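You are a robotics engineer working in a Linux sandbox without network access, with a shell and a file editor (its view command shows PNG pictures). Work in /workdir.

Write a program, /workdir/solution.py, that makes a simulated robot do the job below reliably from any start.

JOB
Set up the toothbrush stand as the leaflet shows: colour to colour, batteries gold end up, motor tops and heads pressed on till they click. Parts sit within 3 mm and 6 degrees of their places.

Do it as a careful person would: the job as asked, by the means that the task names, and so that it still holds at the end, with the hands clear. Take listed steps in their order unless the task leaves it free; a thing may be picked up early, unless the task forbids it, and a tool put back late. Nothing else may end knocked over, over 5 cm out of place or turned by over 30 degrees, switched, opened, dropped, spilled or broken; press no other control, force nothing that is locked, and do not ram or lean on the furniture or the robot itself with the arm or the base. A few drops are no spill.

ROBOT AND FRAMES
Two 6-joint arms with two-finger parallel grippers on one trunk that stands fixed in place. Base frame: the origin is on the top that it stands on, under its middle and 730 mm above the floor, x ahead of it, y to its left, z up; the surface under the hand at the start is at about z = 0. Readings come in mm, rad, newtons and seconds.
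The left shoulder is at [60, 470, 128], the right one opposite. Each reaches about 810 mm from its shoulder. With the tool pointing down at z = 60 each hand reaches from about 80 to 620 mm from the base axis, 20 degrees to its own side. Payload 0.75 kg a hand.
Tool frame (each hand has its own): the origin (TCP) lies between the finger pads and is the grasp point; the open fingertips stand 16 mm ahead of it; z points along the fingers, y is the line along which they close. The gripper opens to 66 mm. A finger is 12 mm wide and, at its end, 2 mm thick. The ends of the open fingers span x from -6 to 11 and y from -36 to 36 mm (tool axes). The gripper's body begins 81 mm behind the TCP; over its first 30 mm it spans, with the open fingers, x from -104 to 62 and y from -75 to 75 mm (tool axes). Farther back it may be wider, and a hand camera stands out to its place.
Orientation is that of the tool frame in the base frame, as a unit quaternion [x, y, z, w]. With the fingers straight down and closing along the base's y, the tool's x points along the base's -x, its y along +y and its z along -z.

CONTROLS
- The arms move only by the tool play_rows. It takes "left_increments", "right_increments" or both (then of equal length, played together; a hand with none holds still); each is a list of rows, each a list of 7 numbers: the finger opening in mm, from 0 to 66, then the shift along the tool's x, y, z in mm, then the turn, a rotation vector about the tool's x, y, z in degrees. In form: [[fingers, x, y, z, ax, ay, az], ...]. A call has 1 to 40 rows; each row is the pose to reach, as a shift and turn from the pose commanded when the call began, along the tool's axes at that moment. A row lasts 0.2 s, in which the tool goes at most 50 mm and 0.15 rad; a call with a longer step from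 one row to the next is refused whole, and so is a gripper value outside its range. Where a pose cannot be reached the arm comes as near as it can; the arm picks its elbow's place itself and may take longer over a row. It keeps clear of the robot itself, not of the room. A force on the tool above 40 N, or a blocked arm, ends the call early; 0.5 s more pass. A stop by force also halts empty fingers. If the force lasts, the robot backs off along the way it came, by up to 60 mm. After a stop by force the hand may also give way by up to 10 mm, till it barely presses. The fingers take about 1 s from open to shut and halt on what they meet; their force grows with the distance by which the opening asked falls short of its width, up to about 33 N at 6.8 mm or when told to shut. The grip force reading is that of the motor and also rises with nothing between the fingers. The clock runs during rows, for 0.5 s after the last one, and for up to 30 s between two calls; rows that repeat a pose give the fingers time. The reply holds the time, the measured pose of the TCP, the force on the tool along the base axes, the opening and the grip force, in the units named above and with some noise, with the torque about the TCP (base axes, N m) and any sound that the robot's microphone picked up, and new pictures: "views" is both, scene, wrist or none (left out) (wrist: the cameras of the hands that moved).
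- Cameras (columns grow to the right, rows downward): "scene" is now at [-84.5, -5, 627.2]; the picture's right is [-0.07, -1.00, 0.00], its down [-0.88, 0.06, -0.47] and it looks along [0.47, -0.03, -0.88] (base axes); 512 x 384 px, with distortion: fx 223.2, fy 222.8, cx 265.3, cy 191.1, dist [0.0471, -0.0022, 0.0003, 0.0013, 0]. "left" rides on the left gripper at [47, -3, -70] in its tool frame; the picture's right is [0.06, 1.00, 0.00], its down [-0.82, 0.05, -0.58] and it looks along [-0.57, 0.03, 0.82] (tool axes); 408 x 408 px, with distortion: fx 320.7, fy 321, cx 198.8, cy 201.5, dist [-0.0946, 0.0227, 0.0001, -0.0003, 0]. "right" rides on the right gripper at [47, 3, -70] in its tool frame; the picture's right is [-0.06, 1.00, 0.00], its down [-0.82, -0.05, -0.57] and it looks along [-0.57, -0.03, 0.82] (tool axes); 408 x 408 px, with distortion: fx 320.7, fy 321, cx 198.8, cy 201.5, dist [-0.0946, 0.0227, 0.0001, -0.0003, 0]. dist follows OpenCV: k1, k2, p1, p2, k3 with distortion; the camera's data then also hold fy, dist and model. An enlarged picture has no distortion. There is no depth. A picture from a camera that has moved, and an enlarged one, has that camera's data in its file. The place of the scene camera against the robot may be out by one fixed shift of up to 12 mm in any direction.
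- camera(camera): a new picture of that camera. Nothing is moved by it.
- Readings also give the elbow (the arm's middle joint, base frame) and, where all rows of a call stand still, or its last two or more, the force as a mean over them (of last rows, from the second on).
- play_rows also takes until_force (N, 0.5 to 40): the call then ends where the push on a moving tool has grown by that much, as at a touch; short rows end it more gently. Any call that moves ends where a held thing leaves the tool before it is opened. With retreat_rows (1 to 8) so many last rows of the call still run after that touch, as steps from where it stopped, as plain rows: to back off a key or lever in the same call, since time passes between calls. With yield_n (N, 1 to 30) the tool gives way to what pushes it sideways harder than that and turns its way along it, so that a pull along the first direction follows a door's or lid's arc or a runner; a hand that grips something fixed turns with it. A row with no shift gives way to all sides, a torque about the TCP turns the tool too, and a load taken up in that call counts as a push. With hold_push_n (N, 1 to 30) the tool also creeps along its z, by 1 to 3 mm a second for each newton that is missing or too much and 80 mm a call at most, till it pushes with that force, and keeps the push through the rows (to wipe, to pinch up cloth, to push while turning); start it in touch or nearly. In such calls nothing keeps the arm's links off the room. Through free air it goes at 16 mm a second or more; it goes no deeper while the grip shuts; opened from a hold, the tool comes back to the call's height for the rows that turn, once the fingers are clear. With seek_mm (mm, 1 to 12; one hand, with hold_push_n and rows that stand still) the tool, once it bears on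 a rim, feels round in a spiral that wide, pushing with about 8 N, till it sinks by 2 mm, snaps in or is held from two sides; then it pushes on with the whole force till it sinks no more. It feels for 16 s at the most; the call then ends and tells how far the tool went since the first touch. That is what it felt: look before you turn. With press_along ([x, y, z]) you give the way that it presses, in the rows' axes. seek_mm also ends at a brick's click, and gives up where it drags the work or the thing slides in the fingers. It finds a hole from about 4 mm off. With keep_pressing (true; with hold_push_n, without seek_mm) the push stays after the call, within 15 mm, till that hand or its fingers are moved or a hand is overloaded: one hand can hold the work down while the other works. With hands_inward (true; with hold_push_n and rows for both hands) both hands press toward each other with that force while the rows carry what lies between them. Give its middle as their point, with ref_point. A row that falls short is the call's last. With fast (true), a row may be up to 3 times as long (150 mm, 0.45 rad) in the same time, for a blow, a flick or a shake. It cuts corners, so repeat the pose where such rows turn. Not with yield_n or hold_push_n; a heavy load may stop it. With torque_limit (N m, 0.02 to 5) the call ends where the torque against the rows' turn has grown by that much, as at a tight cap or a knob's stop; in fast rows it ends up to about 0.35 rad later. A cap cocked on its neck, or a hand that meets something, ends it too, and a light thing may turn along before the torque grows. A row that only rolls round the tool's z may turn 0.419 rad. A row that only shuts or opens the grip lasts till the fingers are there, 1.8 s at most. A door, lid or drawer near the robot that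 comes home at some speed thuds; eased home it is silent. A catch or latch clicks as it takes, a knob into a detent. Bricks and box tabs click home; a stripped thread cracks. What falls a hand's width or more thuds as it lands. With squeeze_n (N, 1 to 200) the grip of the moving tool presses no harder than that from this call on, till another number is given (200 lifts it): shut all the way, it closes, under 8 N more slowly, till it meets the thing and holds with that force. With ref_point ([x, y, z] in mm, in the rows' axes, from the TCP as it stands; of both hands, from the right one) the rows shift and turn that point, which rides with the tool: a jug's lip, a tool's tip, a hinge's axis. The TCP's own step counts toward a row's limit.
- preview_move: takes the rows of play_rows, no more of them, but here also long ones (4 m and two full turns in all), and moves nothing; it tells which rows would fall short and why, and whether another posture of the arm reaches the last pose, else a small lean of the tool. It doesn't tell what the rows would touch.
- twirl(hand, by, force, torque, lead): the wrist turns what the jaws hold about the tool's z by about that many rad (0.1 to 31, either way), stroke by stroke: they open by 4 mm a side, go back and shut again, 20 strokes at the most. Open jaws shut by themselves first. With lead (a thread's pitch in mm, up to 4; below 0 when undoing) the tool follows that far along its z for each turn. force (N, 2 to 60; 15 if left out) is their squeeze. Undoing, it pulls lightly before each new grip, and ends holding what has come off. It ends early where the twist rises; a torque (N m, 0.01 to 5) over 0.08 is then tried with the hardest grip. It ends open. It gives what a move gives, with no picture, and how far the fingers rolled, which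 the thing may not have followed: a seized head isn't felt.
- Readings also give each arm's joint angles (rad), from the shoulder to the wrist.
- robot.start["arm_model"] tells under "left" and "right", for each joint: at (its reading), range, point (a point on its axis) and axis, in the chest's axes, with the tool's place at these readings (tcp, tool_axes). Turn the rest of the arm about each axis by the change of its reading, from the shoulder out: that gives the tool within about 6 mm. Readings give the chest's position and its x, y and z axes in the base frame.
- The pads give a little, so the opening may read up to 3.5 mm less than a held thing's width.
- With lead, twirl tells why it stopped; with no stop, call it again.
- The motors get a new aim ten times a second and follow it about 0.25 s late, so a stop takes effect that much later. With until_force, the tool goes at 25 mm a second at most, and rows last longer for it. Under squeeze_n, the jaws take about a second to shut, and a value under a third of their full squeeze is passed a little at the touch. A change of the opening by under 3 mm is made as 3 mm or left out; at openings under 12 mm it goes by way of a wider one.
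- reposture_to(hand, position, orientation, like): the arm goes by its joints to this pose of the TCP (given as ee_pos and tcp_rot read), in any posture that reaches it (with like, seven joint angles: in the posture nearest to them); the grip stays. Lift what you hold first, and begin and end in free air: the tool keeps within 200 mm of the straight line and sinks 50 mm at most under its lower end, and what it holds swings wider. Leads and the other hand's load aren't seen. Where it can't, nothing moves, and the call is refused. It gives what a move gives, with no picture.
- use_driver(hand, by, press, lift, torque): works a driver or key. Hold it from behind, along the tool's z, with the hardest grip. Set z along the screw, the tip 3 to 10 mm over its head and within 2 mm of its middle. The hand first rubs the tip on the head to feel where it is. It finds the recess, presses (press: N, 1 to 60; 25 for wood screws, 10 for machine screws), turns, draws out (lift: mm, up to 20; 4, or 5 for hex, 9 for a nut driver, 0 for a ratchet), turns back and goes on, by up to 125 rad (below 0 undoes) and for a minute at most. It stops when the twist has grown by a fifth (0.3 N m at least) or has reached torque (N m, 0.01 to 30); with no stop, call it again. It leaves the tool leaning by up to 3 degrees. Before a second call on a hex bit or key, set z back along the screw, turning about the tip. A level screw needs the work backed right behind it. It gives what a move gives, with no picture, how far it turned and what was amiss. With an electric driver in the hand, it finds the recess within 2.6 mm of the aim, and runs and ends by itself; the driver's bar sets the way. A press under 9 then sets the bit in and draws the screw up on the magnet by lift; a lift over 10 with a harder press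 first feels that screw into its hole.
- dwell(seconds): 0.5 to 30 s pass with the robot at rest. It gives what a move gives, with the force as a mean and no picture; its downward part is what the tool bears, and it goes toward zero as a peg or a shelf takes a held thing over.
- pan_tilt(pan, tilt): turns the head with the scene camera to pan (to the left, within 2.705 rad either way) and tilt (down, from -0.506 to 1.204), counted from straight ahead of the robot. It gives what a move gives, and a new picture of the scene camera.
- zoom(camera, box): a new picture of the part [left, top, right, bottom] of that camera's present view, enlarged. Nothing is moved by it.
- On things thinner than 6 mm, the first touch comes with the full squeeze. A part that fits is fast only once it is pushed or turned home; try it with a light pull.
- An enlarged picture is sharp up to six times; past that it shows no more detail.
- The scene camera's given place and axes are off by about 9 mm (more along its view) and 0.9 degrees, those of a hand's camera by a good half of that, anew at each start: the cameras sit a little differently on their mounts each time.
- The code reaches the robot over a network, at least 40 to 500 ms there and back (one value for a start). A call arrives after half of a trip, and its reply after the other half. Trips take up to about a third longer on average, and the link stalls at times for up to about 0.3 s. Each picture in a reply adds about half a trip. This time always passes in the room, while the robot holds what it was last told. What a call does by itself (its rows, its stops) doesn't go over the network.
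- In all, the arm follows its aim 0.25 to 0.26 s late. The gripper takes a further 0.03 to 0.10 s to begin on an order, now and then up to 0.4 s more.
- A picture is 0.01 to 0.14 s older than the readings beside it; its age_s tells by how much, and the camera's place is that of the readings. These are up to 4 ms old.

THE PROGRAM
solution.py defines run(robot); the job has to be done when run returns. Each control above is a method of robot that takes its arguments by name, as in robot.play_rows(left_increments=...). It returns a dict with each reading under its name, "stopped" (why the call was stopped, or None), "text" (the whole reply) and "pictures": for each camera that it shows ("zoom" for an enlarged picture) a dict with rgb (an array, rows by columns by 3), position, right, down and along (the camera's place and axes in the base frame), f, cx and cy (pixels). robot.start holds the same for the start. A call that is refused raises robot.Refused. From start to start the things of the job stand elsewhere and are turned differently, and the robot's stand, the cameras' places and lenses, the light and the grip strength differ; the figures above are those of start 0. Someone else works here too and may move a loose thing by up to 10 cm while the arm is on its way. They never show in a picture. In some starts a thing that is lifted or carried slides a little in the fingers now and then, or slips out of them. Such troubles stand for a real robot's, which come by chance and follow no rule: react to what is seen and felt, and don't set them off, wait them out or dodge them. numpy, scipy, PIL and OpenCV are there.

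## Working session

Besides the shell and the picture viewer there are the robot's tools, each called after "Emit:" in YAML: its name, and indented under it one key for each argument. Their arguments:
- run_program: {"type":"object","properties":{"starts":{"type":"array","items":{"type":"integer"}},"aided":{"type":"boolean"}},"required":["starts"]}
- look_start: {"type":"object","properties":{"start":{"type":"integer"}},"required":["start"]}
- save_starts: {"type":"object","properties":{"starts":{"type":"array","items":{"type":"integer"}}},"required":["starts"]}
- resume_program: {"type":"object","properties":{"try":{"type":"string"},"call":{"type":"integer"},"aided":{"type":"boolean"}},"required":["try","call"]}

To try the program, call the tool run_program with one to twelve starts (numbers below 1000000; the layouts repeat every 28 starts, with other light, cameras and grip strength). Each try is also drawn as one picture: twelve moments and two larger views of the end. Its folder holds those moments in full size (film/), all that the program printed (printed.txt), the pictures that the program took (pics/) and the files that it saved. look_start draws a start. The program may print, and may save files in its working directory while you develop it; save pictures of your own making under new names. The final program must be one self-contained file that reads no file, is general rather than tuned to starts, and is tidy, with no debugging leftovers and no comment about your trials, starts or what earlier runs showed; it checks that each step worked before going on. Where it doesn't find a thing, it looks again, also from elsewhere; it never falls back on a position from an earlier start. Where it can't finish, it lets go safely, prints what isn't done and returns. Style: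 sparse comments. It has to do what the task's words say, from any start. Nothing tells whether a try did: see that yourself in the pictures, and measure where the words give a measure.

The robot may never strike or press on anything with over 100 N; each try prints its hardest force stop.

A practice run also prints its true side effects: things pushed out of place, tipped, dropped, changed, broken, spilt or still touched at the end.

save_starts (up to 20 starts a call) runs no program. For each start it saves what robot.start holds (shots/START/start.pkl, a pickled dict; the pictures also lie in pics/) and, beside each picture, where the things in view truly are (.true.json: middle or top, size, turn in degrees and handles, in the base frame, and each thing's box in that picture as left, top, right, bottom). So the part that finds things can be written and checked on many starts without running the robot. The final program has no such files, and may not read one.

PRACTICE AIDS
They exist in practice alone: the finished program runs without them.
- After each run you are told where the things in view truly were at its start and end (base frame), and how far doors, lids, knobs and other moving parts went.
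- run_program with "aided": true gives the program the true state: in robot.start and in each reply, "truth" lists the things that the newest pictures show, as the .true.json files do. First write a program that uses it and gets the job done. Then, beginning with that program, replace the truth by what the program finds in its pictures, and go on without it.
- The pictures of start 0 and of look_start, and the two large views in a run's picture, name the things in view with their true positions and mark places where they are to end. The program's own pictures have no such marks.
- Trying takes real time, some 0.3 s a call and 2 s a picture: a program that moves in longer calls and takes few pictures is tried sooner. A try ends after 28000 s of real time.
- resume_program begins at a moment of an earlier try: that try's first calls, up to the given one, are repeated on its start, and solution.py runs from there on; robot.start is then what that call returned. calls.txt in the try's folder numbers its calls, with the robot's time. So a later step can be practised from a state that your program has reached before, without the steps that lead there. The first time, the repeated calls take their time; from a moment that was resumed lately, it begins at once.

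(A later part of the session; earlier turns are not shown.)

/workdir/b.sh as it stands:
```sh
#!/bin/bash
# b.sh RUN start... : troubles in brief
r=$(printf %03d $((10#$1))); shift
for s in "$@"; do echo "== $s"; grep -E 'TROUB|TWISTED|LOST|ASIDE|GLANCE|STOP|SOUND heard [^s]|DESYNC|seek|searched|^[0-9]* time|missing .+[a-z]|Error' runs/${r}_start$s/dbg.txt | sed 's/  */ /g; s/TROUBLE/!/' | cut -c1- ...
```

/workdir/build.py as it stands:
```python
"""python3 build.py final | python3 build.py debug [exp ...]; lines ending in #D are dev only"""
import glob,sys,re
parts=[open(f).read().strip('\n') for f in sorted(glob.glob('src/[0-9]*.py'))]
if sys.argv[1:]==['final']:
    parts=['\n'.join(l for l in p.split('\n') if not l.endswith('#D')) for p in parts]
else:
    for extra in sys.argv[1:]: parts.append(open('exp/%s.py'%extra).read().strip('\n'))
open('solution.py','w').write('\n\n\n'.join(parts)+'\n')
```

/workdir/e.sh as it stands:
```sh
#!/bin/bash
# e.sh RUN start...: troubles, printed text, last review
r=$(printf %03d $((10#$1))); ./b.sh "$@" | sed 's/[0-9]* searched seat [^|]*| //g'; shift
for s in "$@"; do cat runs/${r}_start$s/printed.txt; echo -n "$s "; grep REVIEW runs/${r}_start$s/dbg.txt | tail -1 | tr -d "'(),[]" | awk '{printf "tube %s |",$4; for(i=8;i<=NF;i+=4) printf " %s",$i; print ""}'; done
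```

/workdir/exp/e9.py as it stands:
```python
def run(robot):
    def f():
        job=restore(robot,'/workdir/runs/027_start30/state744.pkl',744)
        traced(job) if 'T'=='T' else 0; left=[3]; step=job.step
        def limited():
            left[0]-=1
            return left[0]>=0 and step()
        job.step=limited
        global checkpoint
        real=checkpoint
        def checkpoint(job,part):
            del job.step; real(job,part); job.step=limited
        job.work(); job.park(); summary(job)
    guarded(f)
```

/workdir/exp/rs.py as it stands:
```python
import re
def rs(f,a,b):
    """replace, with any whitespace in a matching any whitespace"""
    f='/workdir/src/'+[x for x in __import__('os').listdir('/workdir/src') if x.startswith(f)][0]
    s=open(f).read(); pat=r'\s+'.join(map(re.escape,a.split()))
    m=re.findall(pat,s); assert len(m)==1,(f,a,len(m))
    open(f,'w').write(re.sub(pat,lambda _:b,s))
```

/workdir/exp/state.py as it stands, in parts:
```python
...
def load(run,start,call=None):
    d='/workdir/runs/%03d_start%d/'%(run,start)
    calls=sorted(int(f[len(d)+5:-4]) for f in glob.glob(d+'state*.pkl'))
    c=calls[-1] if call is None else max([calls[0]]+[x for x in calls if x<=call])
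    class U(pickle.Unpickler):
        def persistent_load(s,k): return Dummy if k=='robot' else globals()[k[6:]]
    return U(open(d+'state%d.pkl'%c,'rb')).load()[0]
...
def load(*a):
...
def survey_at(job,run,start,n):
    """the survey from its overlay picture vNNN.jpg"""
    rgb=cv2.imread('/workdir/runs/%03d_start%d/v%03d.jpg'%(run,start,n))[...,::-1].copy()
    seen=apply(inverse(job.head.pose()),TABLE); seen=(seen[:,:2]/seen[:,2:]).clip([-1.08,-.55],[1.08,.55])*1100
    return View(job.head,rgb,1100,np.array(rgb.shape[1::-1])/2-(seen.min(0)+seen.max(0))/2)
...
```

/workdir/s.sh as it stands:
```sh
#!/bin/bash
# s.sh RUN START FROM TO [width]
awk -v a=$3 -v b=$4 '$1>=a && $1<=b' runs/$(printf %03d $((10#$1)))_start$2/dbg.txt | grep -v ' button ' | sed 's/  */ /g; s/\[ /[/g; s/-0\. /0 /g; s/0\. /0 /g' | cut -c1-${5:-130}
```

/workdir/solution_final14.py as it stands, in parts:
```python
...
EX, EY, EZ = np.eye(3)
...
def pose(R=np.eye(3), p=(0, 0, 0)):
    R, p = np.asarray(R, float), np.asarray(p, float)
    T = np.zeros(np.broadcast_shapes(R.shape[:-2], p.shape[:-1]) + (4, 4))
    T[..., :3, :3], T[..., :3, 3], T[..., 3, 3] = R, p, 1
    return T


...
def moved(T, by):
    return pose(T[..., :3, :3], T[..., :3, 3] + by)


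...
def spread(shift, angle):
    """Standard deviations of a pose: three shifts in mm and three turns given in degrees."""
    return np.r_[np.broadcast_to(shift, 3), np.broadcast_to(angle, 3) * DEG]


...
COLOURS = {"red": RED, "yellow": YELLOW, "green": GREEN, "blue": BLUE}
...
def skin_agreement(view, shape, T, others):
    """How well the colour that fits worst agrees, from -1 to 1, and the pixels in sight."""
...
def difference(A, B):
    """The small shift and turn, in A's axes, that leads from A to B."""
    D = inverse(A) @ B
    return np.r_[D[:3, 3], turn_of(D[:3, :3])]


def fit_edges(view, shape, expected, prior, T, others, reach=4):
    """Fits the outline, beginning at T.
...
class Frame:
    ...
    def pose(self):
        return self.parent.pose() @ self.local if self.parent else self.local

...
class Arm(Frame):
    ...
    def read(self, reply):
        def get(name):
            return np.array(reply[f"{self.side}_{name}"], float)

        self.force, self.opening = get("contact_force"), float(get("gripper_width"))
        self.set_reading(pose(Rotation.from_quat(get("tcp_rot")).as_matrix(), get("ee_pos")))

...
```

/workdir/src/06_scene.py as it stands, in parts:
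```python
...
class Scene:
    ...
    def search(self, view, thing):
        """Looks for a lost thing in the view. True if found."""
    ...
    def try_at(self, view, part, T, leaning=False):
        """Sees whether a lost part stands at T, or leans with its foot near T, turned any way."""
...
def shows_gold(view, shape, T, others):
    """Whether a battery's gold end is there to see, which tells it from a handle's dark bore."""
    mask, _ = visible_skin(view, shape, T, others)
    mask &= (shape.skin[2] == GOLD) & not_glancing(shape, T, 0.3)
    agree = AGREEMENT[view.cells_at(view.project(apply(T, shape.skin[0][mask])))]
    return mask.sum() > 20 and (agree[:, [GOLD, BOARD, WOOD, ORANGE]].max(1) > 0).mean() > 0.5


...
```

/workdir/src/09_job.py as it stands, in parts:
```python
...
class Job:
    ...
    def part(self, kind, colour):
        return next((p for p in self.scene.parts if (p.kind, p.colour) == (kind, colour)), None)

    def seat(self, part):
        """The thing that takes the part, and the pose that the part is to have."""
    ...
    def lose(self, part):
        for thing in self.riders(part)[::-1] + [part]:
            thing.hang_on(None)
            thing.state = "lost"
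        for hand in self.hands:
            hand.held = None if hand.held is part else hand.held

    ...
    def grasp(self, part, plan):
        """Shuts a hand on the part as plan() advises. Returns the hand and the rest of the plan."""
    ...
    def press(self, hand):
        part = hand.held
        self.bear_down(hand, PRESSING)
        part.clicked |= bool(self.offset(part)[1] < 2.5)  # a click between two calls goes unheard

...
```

```bash
cd /workdir && cat > /tmp/t3.py <<'EOF'
exec(open('exp/state.py').read())
import re
M=Scene.measure
def m(view,thing,T,prior,others):
    fit=M(view,thing,T,prior,others)
    f=fit or fit_edges(view,thing.shape,T,prior,T,others,4)
    print('    ',bool(fit),f and ('%.2f'%f[2],'%.2f'%skin_agreement(view,thing.shape,f[0],others)[0],shows_gold(view,thing.shape,f[0],others),difference(T,f[0])/spread(1,1)))
    return fit
Scene.measure=staticmethod(m)
for run,start,c in ((53,218,280),(52,134,290),(53,190,262),(52,78,242)):
    n=int(re.search(r'\n%d survey (\d+)'%c,open('runs/%03d_start%d/dbg.txt'%(run,start)).read()).group(1))
    for colour in COLOURS:
        job=load(run,start,c); sc=job.scene; v=survey_at(job,run,start,n)
        cell=next((t for t in sc.parts[-4:] if t.colour==colour and t.pose()[2,3]>45),None)
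        real=bool(cell) and not(start==218 and colour=='blue')
        cell=cell or next(t for t in sc.parts[-4:] if t.state!='set'); cell.colour=colour
        print(run,start,colour,real,end='')
        job.lose(cell); sc.try_at(v,cell,job.seat(cell)[1])
EOF
python3 /tmp/t3.py; cat res.sh; grep -n "def snap" -A14 exp/debug.py
```

```text
53 218 red True     True ('0.96', '-0.14', np.True_, array([ 0.02,  0.32, -0.21, -0.18,  0.5 ,  0.55]))
53 218 yellow True     True ('1.00', '0.30', np.True_, array([ 0.01, -0.04, -0.48, -0.53,  0.61, -0.34]))
53 218 green True     True ('0.96', '0.25', np.True_, array([ 0.17,  0.04,  0.1 , -0.17,  0.35, -0.12]))
53 218 blue False     True ('1.00', '0.33', np.False_, array([-3.36, -0.65, -2.77, -0.49, -2.97, -2.99]))
52 134 red True     True ('0.90', '-0.01', np.True_, array([-0.41,  0.71, -0.41, -0.05,  0.79,  0.05]))
52 134 yellow True     True ('0.96', '-0.26', np.True_, array([-0.45,  0.02, -0.77, -0.45,  1.02, -1.16]))
52 134 green True     True ('0.94', '0.19', np.True_, array([-0.23, -0.02, -0.38, -0.33,  0.36, -2.17]))
52 134 blue False     True ('0.51', '0.53', np.False_, array([-5.16, -0.52, -1.47, -0.27, -2.46, -7.92]))
53 190 red True     True ('0.85', '0.06', np.True_, array([-1.14,  0.24, -1.02, -0.22,  0.83, -0.41]))
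53 190 yellow True     True ('0.92', '-0.07', np.True_, array([-0.53, -0.1 , -1.03, -0.51,  1.41, -0.28]))
53 190 green True     True ('1.00', '-0.18', np.True_, array([-1.09, -0.4 , -1.38, -0.53,  2.2 , -1.38]))
53 190 blue False     True ('0.67', '0.55', np.False_, array([-5.38, -0.75, -1.34, -0.04, -2.23, -8.91]))
52 78 red True     True ('1.00', '-0.39', np.True_, array([-1.11, -0.55, -1.61, -0.99,  1.78, -1.32]))
52 78 yellow True     True ('0.94', '-0.03', np.True_, array([-0.78, -0.35, -1.31, -0.68,  2.08, -0.94]))
52 78 green False     True ('0.55', '0.58', np.False_, array([-4.97, -0.87, -1.61,  0.23, -2.49, -5.49]))
52 78 blue False     True ('0.63', '0.59', np.False_, array([-5.53, -0.27, -1.67, -0.29, -2.11, -5.31]))
#!/bin/bash
# res.sh RUN START CALL [steps]: builds a resume program
cat > exp/e9.py <<EOF
def run(robot):
    def f():
        job=restore(robot,'/workdir/runs/$(printf %03d $1)_start$2/state$3.pkl',$3)
        traced(job) if 'T'=='$5' else 0; left=[${4:-999}]; step=job.step
        def limited():
            left[0]-=1
            return left[0]>=0 and step()
        job.step=limited
        global checkpoint
        real=checkpoint
        def checkpoint(job,part):
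            del job.step; real(job,part); job.step=limited
        job.work(); job.park(); summary(job)
    guarded(f)
EOF
python3 build.py debug trace e9
10:def snap(scene,view,tag='',res={}):
11-    im=canvas(view)
12-    for th in scene.known():
13-        T=inverse(view.camera.pose())@th.pose()
14-        if not view.shows(view.project(apply(T,th.shape.skin[0][::10]))).any(): continue
15-        pts=model_edges(view,th.shape,T,scene.solids(view,th))[0]
16-        u=(view.project(apply(T,pts))+.5).astype(int); im[u[:,1],u[:,0]]={True:(255,0,255),False:(255,0,0),None:(0,255,255)}[res.get(th)]
17-    _N[0]+=1; cv2.putText(im,'%d %s'%(_N[0],tag),(3,14),0,.5,(255,255,0)); cv2.imwrite('v%03d.jpg'%_N[0],im[...,::-1],[1,92]); return _N[0]
18-def dump_look(scene,view,hand,thing):
19-    C=inverse(view.camera.pose()); things=scene.fixtures+scene.parts
20-    d=dict(rgb=cv2.imencode('.png',canvas(view))[1],f=view.f,centre=view.centre,target=things.index(thing),camera=view.camera.pose(),
21-      things=[(t.state,t.faced,C@t.pose(),scene.belief.doubt(view.camera,t)) for t in things],fingers=[(a.opening,C@a.pose()) for a in scene.arms if view.camera in(a.camera,scene.head)])
22-    pickle.dump(d,open('l%03d.pkl'%(_N[0]+1),'wb'))
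23-    return view.camera.pose(),C@thing.pose()
24-def report_look(scene,view,hand,thing,seen,before):
```

```bash
cd /workdir && cat > /tmp/ed.py <<'EOF'
exec(open('exp/rs.py').read())
rs('06', '''good = fit and fit[2] > 0.65 and skin_agreement(view, shape, fit[0], others)[0] > 0.3 \\
                and (part.kind != "battery" or shows_gold(view, shape, fit[0], others))
            return''', '''good = fit and fit[2] > 0.65 and (
                shows_gold(view, shape, fit[0], others) if part.kind == "battery"
                else skin_agreement(view, shape, fit[0], others)[0] > 0.3)
            return''')
EOF
python3 /tmp/ed.py
cat > /tmp/t3.py <<'EOF'
exec(open('exp/state.py').read())
import re
for run,start,c in ((53,218,258),(53,218,280),(53,218,313),(52,134,290),(53,190,262),(51,22,228),(52,78,242)):
    n=int(re.search(r'\n%d survey (\d+)'%c,open('runs/%03d_start%d/dbg.txt'%(run,start)).read()).group(1))
    out=[]
    for colour in COLOURS:
        job=load(run,start,233 if (start,c)==(218,258) else c); sc=job.scene; v=survey_at(job,run,start,n)
        cell=next((t for t in sc.parts[-4:] if t.colour==colour and t.pose()[2,3]>45),None)
        real=bool(cell) and not(start==218 and colour=='blue')
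        cell=cell or next(t for t in sc.parts[-4:] if t.state!='set'); cell.colour=colour
        r=[]
        for h,lean in((0,False),(31,True)):
            job.lose(cell); r.append(sc.try_at(v,cell,moved(job.seat(cell)[1],EZ*h),lean))
        out.append((colour,real,r))
    print(run,start,c,out)
EOF
python3 /tmp/t3.py; ./s.sh 53 190 236 300 150 | grep -v "hover\|^[0-9]* v"; ./s.sh 53 93 56 110 150 | grep -v "hover"
```

```text
53 218 258 [('red', True, [True, False]), ('yellow', True, [True, False]), ('green', True, [True, False]), ('blue', False, [False, False])]
53 218 280 [('red', True, [True, False]), ('yellow', True, [True, False]), ('green', True, [True, False]), ('blue', False, [False, False])]
53 218 313 [('red', True, [True, False]), ('yellow', True, [True, False]), ('green', True, [True, False]), ('blue', False, [False, False])]
52 134 290 [('red', True, [True, False]), ('yellow', True, [True, False]), ('green', True, [True, False]), ('blue', False, [False, False])]
53 190 262 [('red', True, [True, False]), ('yellow', True, [True, False]), ('green', True, [True, False]), ('blue', False, [False, False])]
51 22 228 [('red', True, [True, False]), ('yellow', False, [False, False]), ('green', False, [False, False]), ('blue', False, [False, False])]
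52 78 242 [('red', True, [True, False]), ('yellow', True, [True, False]), ('green', False, [False, False]), ('blue', False, [False, False])]
236 entered [0.9 -0.8 27.8 0 -0.3 0 ] [0.7 -1.3 3.8]
237 down [0.1 -0.6 0.3 0.1 0.1 0 ] [0.4 -1. 2.7]
240 SET battery [0.1 -1.5 0.5 0 ] False
240 ===== battery 314s
242 HEMMED IN battery
242 plan battery cost 3.9 left tilt 131 at 18 room 3.6
245 GLANCE battery 81
245 TROUBLE the battery has been moved
262 LOST battery
262 survey 82 missing []
262 ===== battery 340s
264 searched True 84
264 plan battery cost 19.7 left tilt 115 at 44 room 4.4
268 plan battery cost 19.5 left tilt 115 at 44 room 4.6
272 at grasp [0.1 0.3 0.7 0 0.5 -0.2]
273 closed 12.6 want 14.0
275 goes to 16 [277.2 262.2 15. ] left 14.6
288 entered [-0.5 0.4 -0.7 0.1 -0.1 0 ] [-1.8 3.2 0.5]
291 ===== battery 375s
293 plan battery cost 8.6 left tilt -40 at 47 room 4.6
297 plan battery cost 8.4 left tilt -40 at 47 room 4.9
57 v14 True d [1.6 2.8 -7.1 -0.5 4.6 0.9] cam 8.8 n8 
57 plan tube cost 3.9 left tilt -29 at 37 room 20.0
60 v15 True d [-1.7 -7.5 -7. 7.4 -1.5 -3.7] cam 5.7 n1 
60 plan tube cost 4.8 right tilt -29 at 37 room 20.0
63 v16 True d [2.5 14.4 -1.6 -10.5 2.1 -0.5] cam 2.1 n8 
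68 v17 True d [0.1 -1.9 1.5 -0.3 0.3 0.1] cam 2.3 n4 
73 v18 True d [0 -0.1 0.7 0 0.3 0 ] cam 1.2 n5 
74 at grasp [-0.8 0 -1.1 -0.1 0.1 0 ]
75 closed 25.9 want 27.7
77 v19 True d [-0.2 -2.2 2. 1.3 0.1 0.5] cam 1.1 n4 
77 TROUBLE nowhere to put the tube
79 v20 True d [0.6 1.1 -0.7 -1.7 0.8 -1.3] cam 0.3 n4 
81 v21 True d [0.2 -0.1 0.1 0.1 0.1 0 ] cam 8.0 n2 
83 v22 True d [-0.1 0 0.1 -0.2 0.1 0 ] cam 0.0 n1 
84 entered [0.9 2.9 4.8 0.6 -0.2 0.2] [0.4 2.9 6.8]
87 v23 True d [3. 9.3 -4.9 -4.9 1.6 -4.5] cam 3.0 n2 
104 survey 24 missing []
104 ===== tube 147s
104 plan tube cost 0.7 left tilt 0 at 61 room 20.0
108 v25 True d [2.1 -3.2 1.5 4.3 -1.9 9.2] cam 2.6 n5 
108 plan tube cost 0.7 left tilt 0 at 61 room 20.0
110 v26 True d [0.1 0 0.1 0 -0.1 0 ] cam 0.2 n7 
110 plan tube cost 0.7 left tilt 0 at 61 room 20.0
```

```bash
cd /workdir && grep -n "def restore" -A16 exp/debug.py
```

```text
61:def restore(robot,path,calls):
62-    robot=Recorder(robot)
63-    class U(pickle.Unpickler):
64-        def persistent_load(s,k): return robot if k=='robot' else globals()[k[6:]]
65-    job,robot.start,_N[0]=U(open(path,'rb')).load(); _CALLS[0]=calls
66-    return job
67-def summary(job):
68-    S=job.scene.stand.pose()
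69-    for t in job.scene.known(): note('end',t.name,t.state,point(t.pose(),t.shape.middle),'tilt %.1f yaw %.1f'%(tilt_of(t.pose())/DEG,yaw_of(t.pose())/DEG-90))
70-def guarded(f):
71-    try: f()
72-    except Exception: note(' | '.join(l.strip() for l in traceback.format_exc().split('\n')[-14:] if '^^' not in l)); print('EXC')
73-    note('time %.0f'%(time.time()-_T0))
```

```bash
cd /workdir && python3 - <<'EOF'
s=open('exp/debug.py').read()
s=s.replace("_CALLS[0]=calls\n    return job","_CALLS[0]=calls\n    for p in job.scene.fixtures+job.scene.parts:\n        for k in ('sought','offered'): vars(p).setdefault(k,False)\n    return job")
open('exp/debug.py','w').write(s)
EOF
./res.sh 53 218 233 3
```

```text
(no output)
```

Emit:
resume_program:
  try: "053_start218"
  call: 233

```text
start 218: the program ran to its end; ended at 564 s after 65 calls; force stops 0; side effects: none; picture: runs/054_start218/film.png
truly, at the start (base frame, mm): red brush handle middle [279.0, 307.0, 47.0], turned -90.0 degrees; black brush battery middle [280.0, 402.0, 33.0], turned -148.0 degrees; yellow brush handle middle [352.0, 412.0, 47.0], turned -65.0 degrees; black brush battery middle [325.0, 330.0, 33.0], turned 76.0 degrees; green brush handle middle [318.0, 249.0, 47.0], turned 0.0 degrees; black brush battery middle [208.0, 473.0, 7.0], turned 0.0 degrees; blue brush handle middle [280.0, 441.0, 47.0], turned 171.0 degrees; black brush battery middle [409.0, 364.0, 25.0], turned -36.0 degrees; orange rinse beaker middle [387.0, 275.0, 46.0], turned 153.0 degrees; teal toothpaste tube middle [389.0, -144.0, 63.0], turned -113.0 degrees; red motor top middle [311.0, -111.0, 21.0], turned -47.0 degrees; red brush head middle [213.0, -261.0, 41.0], turned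 -90.0 degrees; yellow motor top middle [327.0, -261.0, 21.0], turned 52.0 degrees; yellow brush head middle [213.0, -207.0, 41.0], turned -90.0 degrees; green motor top middle [370.0, -78.0, 21.0], turned 83.0 degrees; green brush head middle [213.0, -153.0, 41.0], turned -90.0 degrees
truly, at the end (base frame, mm): red brush handle middle [241.0, 161.0, 55.0], turned -90.0 degrees; black brush battery middle [241.0, 161.0, 83.0], turned -161.0 degrees; yellow brush handle middle [241.0, 108.0, 55.0], turned -90.0 degrees; black brush battery middle [241.0, 54.0, 83.0], turned 65.0 degrees; green brush handle middle [241.0, 53.0, 55.0], turned -90.0 degrees; black brush battery middle [241.0, 0.0, 83.0], turned 178.0 degrees; blue brush handle middle [241.0, -1.0, 55.0], turned -90.0 degrees; black brush battery middle [241.0, 108.0, 83.0], turned -47.0 degrees; orange rinse beaker middle [302.0, 135.0, 54.0], turned 141.0 degrees; teal toothpaste tube middle [303.0, 27.0, 71.0], turned -89.0 degrees; red motor top middle [313.0, -109.0, 21.0], turned 43.0 degrees; red brush head middle [213.0, -261.0, 41.0], turned -90.0 degrees; yellow motor top middle [329.0, -262.0, 21.0], turned -38.0 degrees; yellow brush head middle [213.0, -207.0, 41.0], turned -90.0 degrees; green motor top middle [371.0, -78.0, 21.0], turned -7.0 degrees; green brush head middle [213.0, -153.0, 41.0], turned -90.0 degrees
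```

```bash
cd /workdir && python3 lint.py; python3 build.py debug e8 && rm -rf src_bak16 && cp -r src src_bak16
```

```text
2854 lines; comments 29 ; lengths >100: 0 >110: 0 >120: 0
unused arg rate _
unused arg slopes self
```

Emit:
run_program:
  starts: [58,80,81,92,94,95]

```text
start 58: the program ran to its end; ended at 1432 s after 806 calls; force stops 0; side effects: none; picture: runs/055_start58/film.png
truly, at the start (base frame, mm): red brush handle middle [313.0, 252.0, 47.0], turned 116.0 degrees; black brush battery middle [377.0, 329.0, 33.0], turned -142.0 degrees; yellow brush handle middle [273.0, 444.0, 13.0], turned -179.0 degrees; black brush battery middle [271.0, 293.0, 33.0], turned 81.0 degrees; green brush handle middle [429.0, 114.0, 13.0], turned 27.0 degrees; black brush battery middle [384.0, 382.0, 33.0], turned -26.0 degrees; blue brush handle middle [314.0, 324.0, 47.0], turned -45.0 degrees; black brush battery middle [236.0, 254.0, 33.0], turned 86.0 degrees; orange rinse beaker middle [432.0, 253.0, 46.0], turned -154.0 degrees; teal toothpaste tube middle [362.0, -235.0, 63.0], turned -165.0 degrees; red motor top middle [384.0, -328.0, 21.0], turned 175.0 degrees; red brush head middle [247.0, -310.0, 41.0], turned -94.0 degrees; yellow motor top middle [343.0, -302.0, 21.0], turned 64.0 degrees; yellow brush head middle [250.0, -256.0, 41.0], turned -94.0 degrees; green motor top middle [466.0, -109.0, 13.0], turned -170.0 degrees; green brush head middle [254.0, -202.0, 41.0], turned -94.0 degrees
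truly, at the end (base frame, mm): red brush handle middle [291.0, 111.0, 55.0], turned -93.0 degrees; black brush battery middle [292.0, 57.0, 83.0], turned -154.0 degrees; yellow brush handle middle [291.0, 57.0, 55.0], turned -92.0 degrees; green brush handle middle [291.0, 3.0, 55.0], turned -91.0 degrees; black brush battery middle [290.0, 111.0, 83.0], turned -41.0 degrees; blue brush handle middle [291.0, -51.0, 55.0], turned -88.0 degrees; orange rinse beaker middle [352.0, 84.0, 54.0], turned -161.0 degrees; teal toothpaste tube middle [353.0, -23.0, 71.0], turned -89.0 degrees; red motor top middle [291.0, 111.0, 124.0], turned -109.0 degrees; red brush head middle [289.0, 111.0, 171.0], turned -88.0 degrees; yellow motor top middle [291.0, 57.0, 124.0], turned -92.0 degrees; yellow brush head middle [290.0, 57.0, 171.0], turned -88.0 degrees; green motor top middle [291.0, 3.0, 124.0], turned -177.0 degrees; green brush head middle [289.0, 3.0, 171.0], turned -88.0 degrees; blue motor top middle [291.0, -51.0, 124.0], turned -97.0 degrees; blue brush head middle [289.0, -51.0, 171.0], turned -90.0 degrees

start 80: the program ran to its end; ended at 1330 s after 798 calls; force stops 0; side effects: none; picture: runs/055_start80/film.png
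truly, at the start (base frame, mm): red brush handle middle [261.0, 448.0, 47.0], turned 160.0 degrees; black brush battery middle [276.0, 489.0, 33.0], turned -84.0 degrees; yellow brush handle middle [275.0, 545.0, 47.0], turned -167.0 degrees; black brush battery middle [300.0, 455.0, 33.0], turned -27.0 degrees; green brush handle middle [254.0, 364.0, 47.0], turned 153.0 degrees; black brush battery middle [215.0, 417.0, 33.0], turned -89.0 degrees; blue brush handle middle [352.0, 477.0, 47.0], turned 4.0 degrees; black brush battery middle [215.0, 341.0, 33.0], turned -18.0 degrees; orange rinse beaker middle [328.0, 383.0, 46.0], turned 106.0 degrees; teal toothpaste tube middle [345.0, -166.0, 63.0], turned -4.0 degrees; red motor top middle [464.0, -170.0, 13.0], turned 157.0 degrees; red brush head middle [213.0, -161.0, 41.0], turned -90.0 degrees; yellow motor top middle [386.0, 19.0, 21.0], turned -3.0 degrees; yellow brush head middle [213.0, -107.0, 41.0], turned -90.0 degrees; green motor top middle [153.0, -47.0, 13.0], turned -142.0 degrees; green brush head middle [213.0, -53.0, 41.0], turned -90.0 degrees
truly, at the end (base frame, mm): red brush handle middle [241.0, 261.0, 55.0], turned -88.0 degrees; black brush battery middle [241.0, 153.0, 83.0], turned -88.0 degrees; yellow brush handle middle [241.0, 207.0, 55.0], turned -89.0 degrees; black brush battery middle [241.0, 207.0, 83.0], turned -39.0 degrees; green brush handle middle [241.0, 153.0, 55.0], turned -90.0 degrees; black brush battery middle [241.0, 99.0, 83.0], turned -51.0 degrees; blue brush handle middle [241.0, 99.0, 55.0], turned -90.0 degrees; black brush battery middle [241.0, 261.0, 83.0], turned 6.0 degrees; orange rinse beaker middle [303.0, 233.0, 54.0], turned 106.0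 degrees; teal toothpaste tube middle [303.0, 127.0, 71.0], turned 90.0 degrees; red motor top middle [241.0, 261.0, 124.0], turned 55.0 degrees; red brush head middle [239.0, 261.0, 171.0], turned -90.0 degrees; yellow motor top middle [241.0, 207.0, 124.0], turned -73.0 degrees; yellow brush head middle [240.0, 207.0, 171.0], turned -90.0 degrees; green motor top middle [241.0, 153.0, 124.0], turned -120.0 degrees; green brush head middle [240.0, 153.0, 171.0], turned -89.0 degrees

start 81: the program ran to its end; ended at 1126 s after 724 calls; force stops 0; side effects: none; picture: runs/055_start81/film.png
truly, at the start (base frame, mm): red brush handle middle [313.0, 352.0, 47.0], turned -40.0 degrees; black brush battery middle [347.0, 449.0, 33.0], turned 157.0 degrees; yellow brush handle middle [330.0, 499.0, 47.0], turned -27.0 degrees; black brush battery middle [394.0, 425.0, 33.0], turned 128.0 degrees; green brush handle middle [425.0, 366.0, 47.0], turned -51.0 degrees; black brush battery middle [265.0, 363.0, 33.0], turned -90.0 degrees; blue brush handle middle [393.0, 551.0, 13.0], turned 179.0 degrees; black brush battery middle [215.0, 309.0, 25.0], turned 143.0 degrees; orange rinse beaker middle [428.0, 225.0, 26.0], turned 174.0 degrees; teal toothpaste tube middle [351.0, -208.0, 63.0], turned 45.0 degrees; red motor top middle [237.0, 1.0, 13.0], turned 97.0 degrees; red brush head middle [263.0, -211.0, 41.0], turned -90.0 degrees; yellow motor top middle [495.0, -92.0, 13.0], turned -138.0 degrees; yellow brush head middle [263.0, -157.0, 41.0], turned -90.0 degrees; green motor top middle [350.0, -56.0, 21.0], turned -17.0 degrees; green brush head middle [263.0, -103.0, 41.0], turned -90.0 degrees
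truly, at the end (base frame, mm): red brush handle middle [291.0, 211.0, 55.0], turned -90.0 degrees; black brush battery middle [291.0, 157.0, 83.0], turned 146.0 degrees; yellow brush handle middle [291.0, 157.0, 55.0], turned -90.0 degrees; black brush battery middle [291.0, 211.0, 83.0], turned 114.0 degrees; green brush handle middle [291.0, 103.0, 55.0], turned -89.0 degrees; blue brush handle middle [291.0, 49.0, 55.0], turned -92.0 degrees; orange rinse beaker middle [352.0, 184.0, 54.0], turned 64.0 degrees; teal toothpaste tube middle [354.0, 76.0, 71.0], turned -89.0 degrees; red motor top middle [291.0, 211.0, 124.0], turned -146.0 degrees; red brush head middle [289.0, 211.0, 172.0], turned -90.0 degrees; yellow motor top middle [291.0, 157.0, 124.0], turned -128.0 degrees; yellow brush head middle [290.0, 157.0, 171.0], turned -90.0 degrees; green motor top middle [291.0, 103.0, 124.0], turned -79.0 degrees; green brush head middle [290.0, 103.0, 171.0], turned -89.0 degrees; blue motor top middle [291.0, 49.0, 124.0], turned -65.0 degrees; blue brush head middle [290.0, 49.0, 171.0], turned -89.0 degrees

start 92: the program ran to its end; ended at 1367 s after 784 calls; force stops 0; side effects: none; picture: runs/055_start92/film.png
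truly, at the start (base frame, mm): red brush handle middle [274.0, 330.0, 47.0], turned -91.0 degrees; black brush battery middle [238.0, 362.0, 33.0], turned 37.0 degrees; yellow brush handle middle [277.0, 454.0, 47.0], turned 21.0 degrees; black brush battery middle [225.0, 426.0, 33.0], turned -118.0 degrees; green brush handle middle [378.0, 430.0, 47.0], turned 138.0 degrees; black brush battery middle [265.0, 392.0, 33.0], turned -111.0 degrees; blue brush handle middle [306.0, 384.0, 47.0], turned -174.0 degrees; black brush battery middle [291.0, 217.0, 25.0], turned -176.0 degrees; orange rinse beaker middle [439.0, 308.0, 26.0], turned -101.0 degrees; teal toothpaste tube middle [294.0, -237.0, 63.0], turned 174.0 degrees; red motor top middle [294.0, -193.0, 21.0], turned -65.0 degrees; red brush head middle [213.0, -261.0, 41.0], turned -90.0 degrees; yellow motor top middle [320.0, -44.0, 13.0], turned 92.0 degrees; yellow brush head middle [213.0, -207.0, 41.0], turned -90.0 degrees; green motor top middle [428.0, -165.0, 13.0], turned -117.0 degrees; green brush head middle [213.0, -153.0, 41.0], turned -90.0 degrees
truly, at the end (base frame, mm): red brush handle middle [241.0, 161.0, 55.0], turned -92.0 degrees; yellow brush handle middle [241.0, 107.0, 55.0], turned -91.0 degrees; green brush handle middle [241.0, 53.0, 55.0], turned -89.0 degrees; blue brush handle middle [241.0, -1.0, 55.0], turned -90.0 degrees; orange rinse beaker middle [302.0, 133.0, 54.0], turned -133.0 degrees; teal toothpaste tube middle [303.0, 27.0, 71.0], turned -91.0 degrees; red motor top middle [241.0, 161.0, 124.0], turned -37.0 degrees; red brush head middle [239.0, 161.0, 171.0], turned -88.0 degrees; yellow motor top middle [241.0, 107.0, 124.0], turned 4.0 degrees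; yellow brush head middle [239.0, 107.0, 171.0], turned -88.0 degrees; green motor top middle [241.0, 53.0, 124.0], turned -136.0 degrees; green brush head middle [239.0, 52.0, 171.0], turned -86.0 degrees; blue motor top middle [241.0, -1.0, 124.0], turned -65.0 degrees; blue brush head middle [239.0, -1.0, 171.0], turned -94.0 degrees; brush handle board middle [279.0, 357.0, 10.0], turned -91.0 degrees; brush head board middle [284.0, -179.0, 11.0], turned -90.0 degrees

start 94: the program ran to its end; ended at 1267 s after 804 calls; force stops 0; side effects: none; picture: runs/055_start94/film.png
truly, at the start (base frame, mm): red brush handle middle [234.0, 405.0, 13.0], turned 178.0 degrees; black brush battery middle [267.0, 215.0, 33.0], turned 151.0 degrees; yellow brush handle middle [353.0, 265.0, 47.0], turned 1.0 degrees; black brush battery middle [310.0, 307.0, 33.0], turned 3.0 degrees; green brush handle middle [316.0, 96.0, 27.0], turned -6.0 degrees; black brush battery middle [254.0, 317.0, 33.0], turned -76.0 degrees; blue brush handle middle [280.0, 267.0, 47.0], turned -90.0 degrees; black brush battery middle [357.0, 362.0, 25.0], turned -69.0 degrees; orange rinse beaker middle [369.0, 196.0, 46.0], turned 89.0 degrees; teal toothpaste tube middle [329.0, -279.0, 63.0], turned 162.0 degrees; red motor top middle [343.0, -212.0, 21.0], turned 58.0 degrees; red brush head middle [194.0, -365.0, 41.0], turned -95.0 degrees; yellow motor top middle [347.0, -350.0, 21.0], turned -164.0 degrees; yellow brush head middle [199.0, -311.0, 41.0], turned -95.0 degrees; green motor top middle [251.0, -198.0, 21.0], turned 176.0 degrees; green brush head middle [204.0, -257.0, 41.0], turned -95.0 degrees
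truly, at the end (base frame, mm): red brush handle middle [241.0, 61.0, 55.0], turned -93.0 degrees; yellow brush handle middle [241.0, 7.0, 55.0], turned -92.0 degrees; green brush handle middle [241.0, -47.0, 55.0], turned -87.0 degrees; blue brush handle middle [241.0, -101.0, 55.0], turned -88.0 degrees; black brush battery middle [241.0, 60.0, 83.0], turned -81.0 degrees; orange rinse beaker middle [302.0, 34.0, 54.0], turned 85.0 degrees; teal toothpaste tube middle [302.0, -73.0, 71.0], turned -89.0 degrees; red motor top middle [241.0, 61.0, 124.0], turned -46.0 degrees; red brush head middle [239.0, 61.0, 171.0], turned -89.0 degrees; yellow motor top middle [241.0, 7.0, 124.0], turned -155.0 degrees; yellow brush head middle [240.0, 7.0, 171.0], turned -91.0 degrees; green motor top middle [241.0, -47.0, 124.0], turned 9.0 degrees; green brush head middle [239.0, -47.0, 171.0], turned -93.0 degrees; blue motor top middle [241.0, -101.0, 124.0], turned -171.0 degrees; blue brush head middle [239.0, -101.0, 171.0], turned -93.0 degrees; brush head board middle [273.0, -290.0, 11.0], turned -95.0 degrees

start 95: the program ran to its end; ended at 1485 s after 745 calls; force stops 0; side effects: none; picture: runs/055_start95/film.png
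truly, at the start (base frame, mm): red brush handle middle [364.0, 350.0, 47.0], turned 34.0 degrees; black brush battery middle [316.0, 371.0, 33.0], turned -23.0 degrees; yellow brush handle middle [302.0, 414.0, 47.0], turned 123.0 degrees; black brush battery middle [248.0, 335.0, 33.0], turned -80.0 degrees; green brush handle middle [344.0, 235.0, 47.0], turned -60.0 degrees; black brush battery middle [291.0, 308.0, 33.0], turned -45.0 degrees; blue brush handle middle [394.0, 412.0, 47.0], turned 89.0 degrees; black brush battery middle [252.0, 195.0, 7.0], turned 1.0 degrees; orange rinse beaker middle [440.0, 323.0, 46.0], turned 176.0 degrees; teal toothpaste tube middle [437.0, -167.0, 63.0], turned -49.0 degrees; red motor top middle [350.0, -194.0, 21.0], turned -126.0 degrees; red brush head middle [263.0, -261.0, 41.0], turned -90.0 degrees; yellow motor top middle [378.0, -143.0, 21.0], turned -141.0 degrees; yellow brush head middle [263.0, -207.0, 41.0], turned -90.0 degrees; green motor top middle [366.0, -87.0, 21.0], turned -26.0 degrees; green brush head middle [263.0, -153.0, 41.0], turned -90.0 degrees
truly, at the end (base frame, mm): red brush handle middle [291.0, 161.0, 55.0], turned -92.0 degrees; black brush battery middle [291.0, 161.0, 83.0], turned -49.0 degrees; yellow brush handle middle [291.0, 107.0, 55.0], turned -92.0 degrees; green brush handle middle [291.0, 53.0, 55.0], turned -89.0 degrees; black brush battery middle [291.0, 107.0, 83.0], turned -57.0 degrees; blue brush handle middle [291.0, -1.0, 55.0], turned -89.0 degrees; orange rinse beaker middle [352.0, 134.0, 54.0], turned 167.0 degrees; teal toothpaste tube middle [352.0, 26.0, 71.0], turned -89.0 degrees; red motor top middle [291.0, 161.0, 124.0], turned -47.0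 degrees; red brush head middle [290.0, 161.0, 171.0], turned -88.0 degrees; yellow motor top middle [291.0, 107.0, 124.0], turned -99.0 degrees; yellow brush head middle [289.0, 107.0, 171.0], turned -88.0 degrees; green motor top middle [291.0, 53.0, 124.0], turned -156.0 degrees; green brush head middle [289.0, 53.0, 171.0], turned -87.0 degrees; blue motor top middle [291.0, -1.0, 124.0], turned -137.0 degrees; blue brush head middle [289.0, -1.0, 171.0], turned -87.0 degrees
```

```bash
cd /workdir; ./e.sh 55 58 80 81 92 94 95
```

```text
== 58
92 GLANCE blue handle 24 | 92 ! the blue handle has been moved | 109 LOST blue handle | 416 searched True 127 | 775 TWISTED red handle [-0.8 4.9] [-2.9 2.4] | 791 TWISTED yellow handle [-0. 4.4] [-1.9 2.4] | 805 TWISTED green handle [2.4 3.9] [-1.2 0.6] | 806 time 1142 | 
== 80
61 ! missed the tube | 82 searched True 18 | 89 ! the tube has moved | 798 time 1110 | 
== 81
506 TWISTED tube [-4.1] [0.9] | 724 time 970 | 
== 92
520 TWISTED tube [4.] [-1.5] | 769 TWISTED red handle [0.6 6.3] [-2.3 3.4] | 783 TWISTED yellow handle [1.7 5.4] [-1.3 1.6] | 784 time 1152 | 
== 94
41 ! the tube has moved | 80 ASIDE green handle | 134 STOPPED stopped in row 6 (left hand): the held thing left the tool; the commanded pose | 134 ! stopped in row 6 (left hand): the held thing left the tool; the commanded pose is no | 455 searched True 142 | (+1) (+1) 787 TWISTED red handle [0.9 4.9] [-2.1 2.2] | 803 TWISTED green handle [ 0.1 -4.9] [ 2. -2.9] | 804 time 1134 | 
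== 95
(+1) 731 TWISTED red handle [0.2 4.2] [-1.8 1.8] | 744 TWISTED yellow handle [0.2 5. ] [-2.2 2.3] | 745 time 1144 | 
58 tube 1.7 | -0.8 0.1 2.3 2.4 4.9 4.4 3.9 0.1
80 tube 0.4 | 1.6 -0.6 0.5 -1.0 -0.9 1.0 1.2 -1.1
81 tube 0.6 | -0.6 -0.9 1.6 -1.5 0.3 0.2 0.2 0.1
92 tube -0.2 | 0.6 2.1 0.5 0.1 6.3 5.4 3.1 -2.6
94 tube 1.0 | 0.9 -2.8 0.1 3.4 4.9 0.0 -4.9 -5.0
95 tube 2.3 | 0.2 0.2 0.6 1.3 4.2 5.0 3.1 2.6
```

```bash
cd /workdir && for s in 94 92 95 58; do echo "== $s"; grep "PERCHED\|twisted\|===== .*head\|SET .*head\|REVIEW\| press \|plan .*head" runs/055_start$s/dbg.txt | awk '/REVIEW/{n++} n==1' | sed 's/  */ /g; s/\[ /[/g; s/-0\. /0 /g; s/0\. /0 /g' | grep -v "=====\|REVIEW" | awk '/plan/{p=$0; next} /twisted|PERCHED|True/{ if(p!=""){print p; p=""}; print}' | cut -c1-100; grep REVIEW runs/055_start$s/dbg.txt | tr -d "'(),[]" | awk '{for(i=8;i<=NF;i+=4) printf " %s",$i; print ""}'; done | head -150
```

```text
== 94
514 plan green head cost 0.8 right tilt 0 at 10 room 8.5
538 PERCHED green head [0.4 3.9 0.5 -2.1]
541 plan green head cost 0.2 right tilt 0 at 10 room 15.1
551 twisted [0 0.3 -0.4 0 0 -1.8]
552 twisted [0 0.3 -0.5 0.1 0 -0.6]
558 SET green head [0.2 0 0.4 -1. ] True
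561 plan blue head cost 0.9 right tilt 0 at 10 room 8.4
593 PERCHED blue head [0.1 4.7 0.6 0.5]
596 plan blue head cost 0.3 right tilt 0 at 10 room 13.3
607 SET blue head [0 -0.2 0.4 0.9] True
610 plan yellow head cost 1.8 right tilt 0 at 10 room 8.6
640 PERCHED yellow head [0.4 4.1 0 -1.8]
643 plan yellow head cost 0.6 left tilt -15 at 11 room 14.6
653 SET yellow head [0.2 0.2 0.2 -1. ] True
679 plan red head cost 0.9 left tilt 0 at 10 room 8.0
705 PERCHED red head [0.2 4.4 0.4 -1.2]
708 plan red head cost 0.3 left tilt 0 at 10 room 12.9
714 twisted [0.1 0 -0.2 0 0 -1.5]
715 twisted [0 0.7 -0.3 0.1 -0.1 -0.2]
721 SET red head [0 0 0.1 1.3] True
 -0.6 -2.3 0.2 3.0
 0.9 -2.8 0.1 3.4 4.9 0.0 -4.9 -5.0
== 92
514 twisted [0.3 -0.3 0.1 0 -0.1 0.3]
524 plan blue head cost 1.5 right tilt 0 at 10 room 8.0
547 PERCHED blue head [0.1 5. 0.5 -0.4]
550 plan blue head cost 0.6 right tilt -15 at 11 room 15.3
561 SET blue head [0 0.1 0.1 -1.1] True
565 plan green head cost 3.8 left tilt -29 at 13 room 8.1
593 PERCHED green head [0.2 4.4 0.7 0.1]
596 plan green head cost 0.3 left tilt 0 at 10 room 12.4
607 SET green head [0.1 0.1 0.3 0.3] True
611 plan yellow head cost 6.1 left tilt -40 at 13 room 7.9
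639 PERCHED yellow head [0.3 4.3 0.1 1.7]
642 plan yellow head cost 0.3 left tilt 0 at 10 room 13.1
653 SET yellow head [0.2 0.2 0.3 2. ] True
678 plan red head cost 1.4 left tilt -15 at 11 room 6.9
701 PERCHED red head [0.2 4.2 0.4 2.6]
704 plan red head cost 0.3 left tilt 0 at 10 room 12.8
710 twisted [0 -0.2 -0.2 -0.2 0 1.5]
711 twisted [-0.1 -0.1 -0.1 -0.1 0 0.3]
717 SET red head [0.2 0.2 0.4 1.2] True
 -0.6 -0.2 0.2 0.7
 0.6 2.1 0.5 0.1 6.3 5.4 3.1 -2.6
== 95
454 plan blue head cost 2.1 left tilt -15 at 11 room 6.4
482 PERCHED blue head [0.1 4.3 0.5 0.6]
485 plan blue head cost 0.6 left tilt -15 at 11 room 14.7
498 SET blue head [0 0 0.2 -3.5] True
502 plan green head cost 4.4 right tilt -15 at 11 room 6.8
530 PERCHED green head [0.2 4.3 0.4 -1.7]
533 plan green head cost 0.4 left tilt 0 at 10 room 12.4
540 twisted [-0.7 1.2 -0.1 0.2 0.1 -1.8]
541 twisted [-0.6 1. -0.1 0.1 0.2 -0.3]
547 SET green head [0 0 0.1 -0.1] True
570 plan red head cost 0.8 left tilt 0 at 10 room 7.9
594 PERCHED red head [0.1 4.6 0.3 0.1]
597 plan red head cost 0.2 left tilt 0 at 10 room 15.6
608 SET red head [0.1 0.1 0.3 0.5] True
631 plan yellow head cost 0.9 left tilt 0 at 10 room 8.0
656 PERCHED yellow head [0.5 4.5 0.6 1.6]
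659 plan yellow head cost 0.3 left tilt 0 at 10 room 12.4
666 twisted [0.4 -0.8 -0.4 -0.2 -0.1 1.3]
667 twisted [0.5 -0.9 -0.5 -0.3 -0.2 0.8]
672 SET yellow head [0.4 0.3 0.6 1.3] True
 -1.1 -0.4 0.1 0.4
 0.2 0.2 0.6 1.3 4.2 5.0 3.1 2.6
== 58
498 plan blue head cost 1.0 right tilt 0 at 10 room 7.9
522 PERCHED blue head [0.2 4.1 0.3 0.2]
525 plan blue head cost 0.4 right tilt 0 at 10 room 15.2
537 SET blue head [0 -0.1 0.3 0.3] True
540 plan green head cost 3.4 right tilt -15 at 11 room 6.7
575 PERCHED green head [0.4 4.5 0.8 -2.8]
578 plan green head cost 0.6 left tilt -15 at 11 room 15.1
589 twisted [0 -0.4 -0.2 -0.3 -0.1 -4.3]
590 twisted [0.4 0.6 -0.1 -0.2 0 0.3]
596 SET green head [0.2 0 0.3 2.5] True
627 plan red head cost 0.8 left tilt 0 at 10 room 8.2
652 PERCHED red head [0.1 4.3 0.5 2.8]
655 plan red head cost 0.2 left tilt 0 at 10 room 15.3
663 twisted [-0.3 0.2 -0.3 -0.1 0.1 3.4]
664 twisted [-0.2 0.4 -0.2 -0.1 0 0.4]
670 SET red head [0.1 0 0.1 -0.6] True
674 plan yellow head cost 6.9 right tilt -40 at 13 room 7.9
698 PERCHED yellow head [0.2 5.2 0.6 1.5]
701 plan yellow head cost 0.4 left tilt 0 at 10 room 12.9
710 twisted [-0.2 0.1 -0.3 0 0 1.5]
711 twisted [-0.3 0.6 -0.3 0.1 0.1 0.4]
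717 SET yellow head [0.3 0.2 0.4 0.2] True
 -1.2 -0.3 1.5 2.5
 -0.8 0.1 2.3 2.4 4.9 4.4 3.9 0.1
```

```bash
cd /workdir && ls runs/055_start94 | grep -v "^l[0-9]\|^v[0-9]\|^state"; cat > exp/headstat.py <<'EOF'
import glob,re,sys,numpy as np
rows=[]
for d in sorted(glob.glob('runs/0*_start*')):
    if int(d[5:8])<int(sys.argv[1]): continue
    try: L=open(d+'/dbg.txt').read().split('\n')
    except: continue
    rv=[dict((n,float(a)) for n,a,_ in eval(l.split('REVIEW')[1])) for l in L if 'REVIEW' in l]
    if len(rv)<2 or 'blue head' not in rv[-1]: continue
    plan={};per={};st={};tw={};cur=None;press={};grasp={}
    for l in L:
        m=re.search(r'plan (\w+) head cost \S+ (\w+) tilt (-?\d+)',l)
        if m: cur=m[1]; plan[cur]=(m[2],int(m[3])); tw[cur]=0; press[cur]=[]
        num=lambda: [float(x) for x in re.search(r'\[(.*?)\]',l)[1].split()]
        if 'at grasp' in l and cur: grasp[cur]=num()
        if ' twisted' in l and cur and cur not in st: tw[cur]=1
        if ' press ' in l and cur: press[cur].append(num())
        m=re.search(r'PERCHED (\w+) head',l)
        if m: per[m[1]]=num()[3]
        m=re.search(r'SET (\w+) head .*True',l)
        if m: st[m[1]]=num()[3]; cur=None
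    for c in st:
        if c in per and c+' head' in rv[-1] and press[c]:
            rows.append((d[5:],c,*plan[c],tw[c],per[c],st[c],rv[-1][c+' head'],rv[-1][c+' handle'],rv[0].get(c+' handle',0),len(press[c]),press[c][-1],grasp[c]))
A=np.array([r[4:10] for r in rows],float); side=np.array([r[2] for r in rows]); tilt=np.array([r[3] for r in rows])
print(len(rows),'head-handle: sd %.1f'%np.std(A[:,3]-A[:,4]),'>4:',(abs(A[:,3]-A[:,4])>4).mean(),'>5:',(abs(A[:,3]-A[:,4])>5).mean(),'>6:',(abs(A[:,3]-A[:,4])>6).mean())
e=A[:,3]-A[:,2]
for s in('left','right'):
    for t in (0,1):
        m=(side==s)&(A[:,0]==t); print(s,'twisted',t,m.sum(),'end - set: mean %.1f sd %.1f'%(e[m].mean(),e[m].std()),' end-perched %.1f %.1f'%((A[m,3]-A[m,1]).mean(),(A[m,3]-A[m,1]).std()))
for t in np.unique(tilt): print('tilt',t,(tilt==t).sum(),'%.1f %.1f'%(e[tilt==t].mean(),e[tilt==t].std()))
runs={}
for r,x in zip(rows,e): runs.setdefault(r[0],[]).append((r[2][0],round(float(x),1)))
for k in list(runs)[-24:]: print(k,runs[k])
print('handle change sd %.1f'%np.std(A[:,4]-A[:,5]))
X=np.array([r[11]+r[12] for r in rows]); print(np.round([np.corrcoef(X[:,i],e)[0,1] for i in range(12)],2))
EOF
python3 exp/headstat.py 40
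```

```text
calls.txt
dbg.txt
film
film.png
log.pkl
pics
printed.txt
solution.py
228 head-handle: sd 2.2 >4: 0.09649122807017543 >5: 0.03070175438596491 >6: 0.0043859649122807015
left twisted 0 78 end - set: mean 1.1 sd 1.8  end-perched 1.1 1.8
left twisted 1 96 end - set: mean 1.7 sd 2.3  end-perched 1.3 3.0
right twisted 0 26 end - set: mean -1.7 sd 1.8  end-perched -1.3 1.4
right twisted 1 28 end - set: mean -2.1 sd 2.7  end-perched -1.9 2.9
tilt -15 47 0.0 3.0
tilt 0 181 0.8 2.4
049_start53 [('l', 6.8), ('l', 2.2), ('l', 2.8), ('l', 4.7)]
051_start104 [('r', -1.6), ('l', 3.5), ('l', 3.6), ('l', 5.1)]
051_start106 [('r', -3.5), ('l', 0.6), ('l', -0.8), ('l', 0.8)]
051_start22 [('r', -1.8), ('l', -0.5), ('l', 0.7)]
051_start48 [('r', -6.0), ('l', 0.6), ('l', 0.7), ('l', 2.9)]
051_start76 [('r', -1.9), ('l', -1.4), ('l', -0.2), ('l', 0.7)]
052_start134 [('r', -3.5), ('l', -1.0), ('l', -0.7), ('l', -0.5)]
052_start162 [('r', -3.3), ('l', 0.4), ('l', 2.2), ('l', 2.1)]
052_start52 [('l', 0.1), ('l', 2.0), ('l', -0.2), ('l', 0.3)]
052_start77 [('r', -0.2), ('r', -1.1), ('l', -0.2), ('l', 0.8)]
052_start78 [('r', -1.5), ('l', -1.6), ('l', -1.0), ('l', 2.8)]
052_start79 [('l', 0.8), ('l', 1.0), ('l', 0.1), ('l', 0.6)]
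053_start132 [('r', -3.1), ('l', -0.5), ('l', 0.4), ('l', 1.3)]
053_start190 [('r', -3.7), ('l', 1.8), ('l', 5.0), ('l', 4.7)]
053_start218 [('r', -2.3), ('l', 1.3), ('l', 4.2), ('l', 4.2)]
053_start56 [('r', 0.6), ('r', -0.3), ('l', 1.2), ('l', 0.5)]
053_start93 [('l', 0.4), ('l', 0.3), ('l', 1.8), ('l', 1.9)]
053_start99 [('l', 2.6), ('l', 0.3), ('l', 0.4), ('l', -0.6)]
055_start58 [('r', -0.2), ('l', 1.4), ('l', 5.5), ('l', 4.2)]
055_start80 [('l', 0.1), ('l', 0.1), ('l', 1.3), ('l', -0.8)]
055_start81 [('l', 0.1), ('l', -0.5), ('l', -0.4), ('l', 0.1)]
055_start92 [('r', -1.5), ('l', 2.8), ('l', 3.4), ('l', 5.1)]
055_start94 [('r', -3.9), ('r', -5.9), ('l', 1.0), ('l', 3.6)]
055_start95 [('l', 6.1), ('l', 3.2), ('l', 3.7), ('l', 3.7)]
handle change sd 1.8
[-0.02  0.22  0.11  0.11 -0.02 -0.03 -0.06 -0.15 -0.1   0.15 -0.04  0.14]
```

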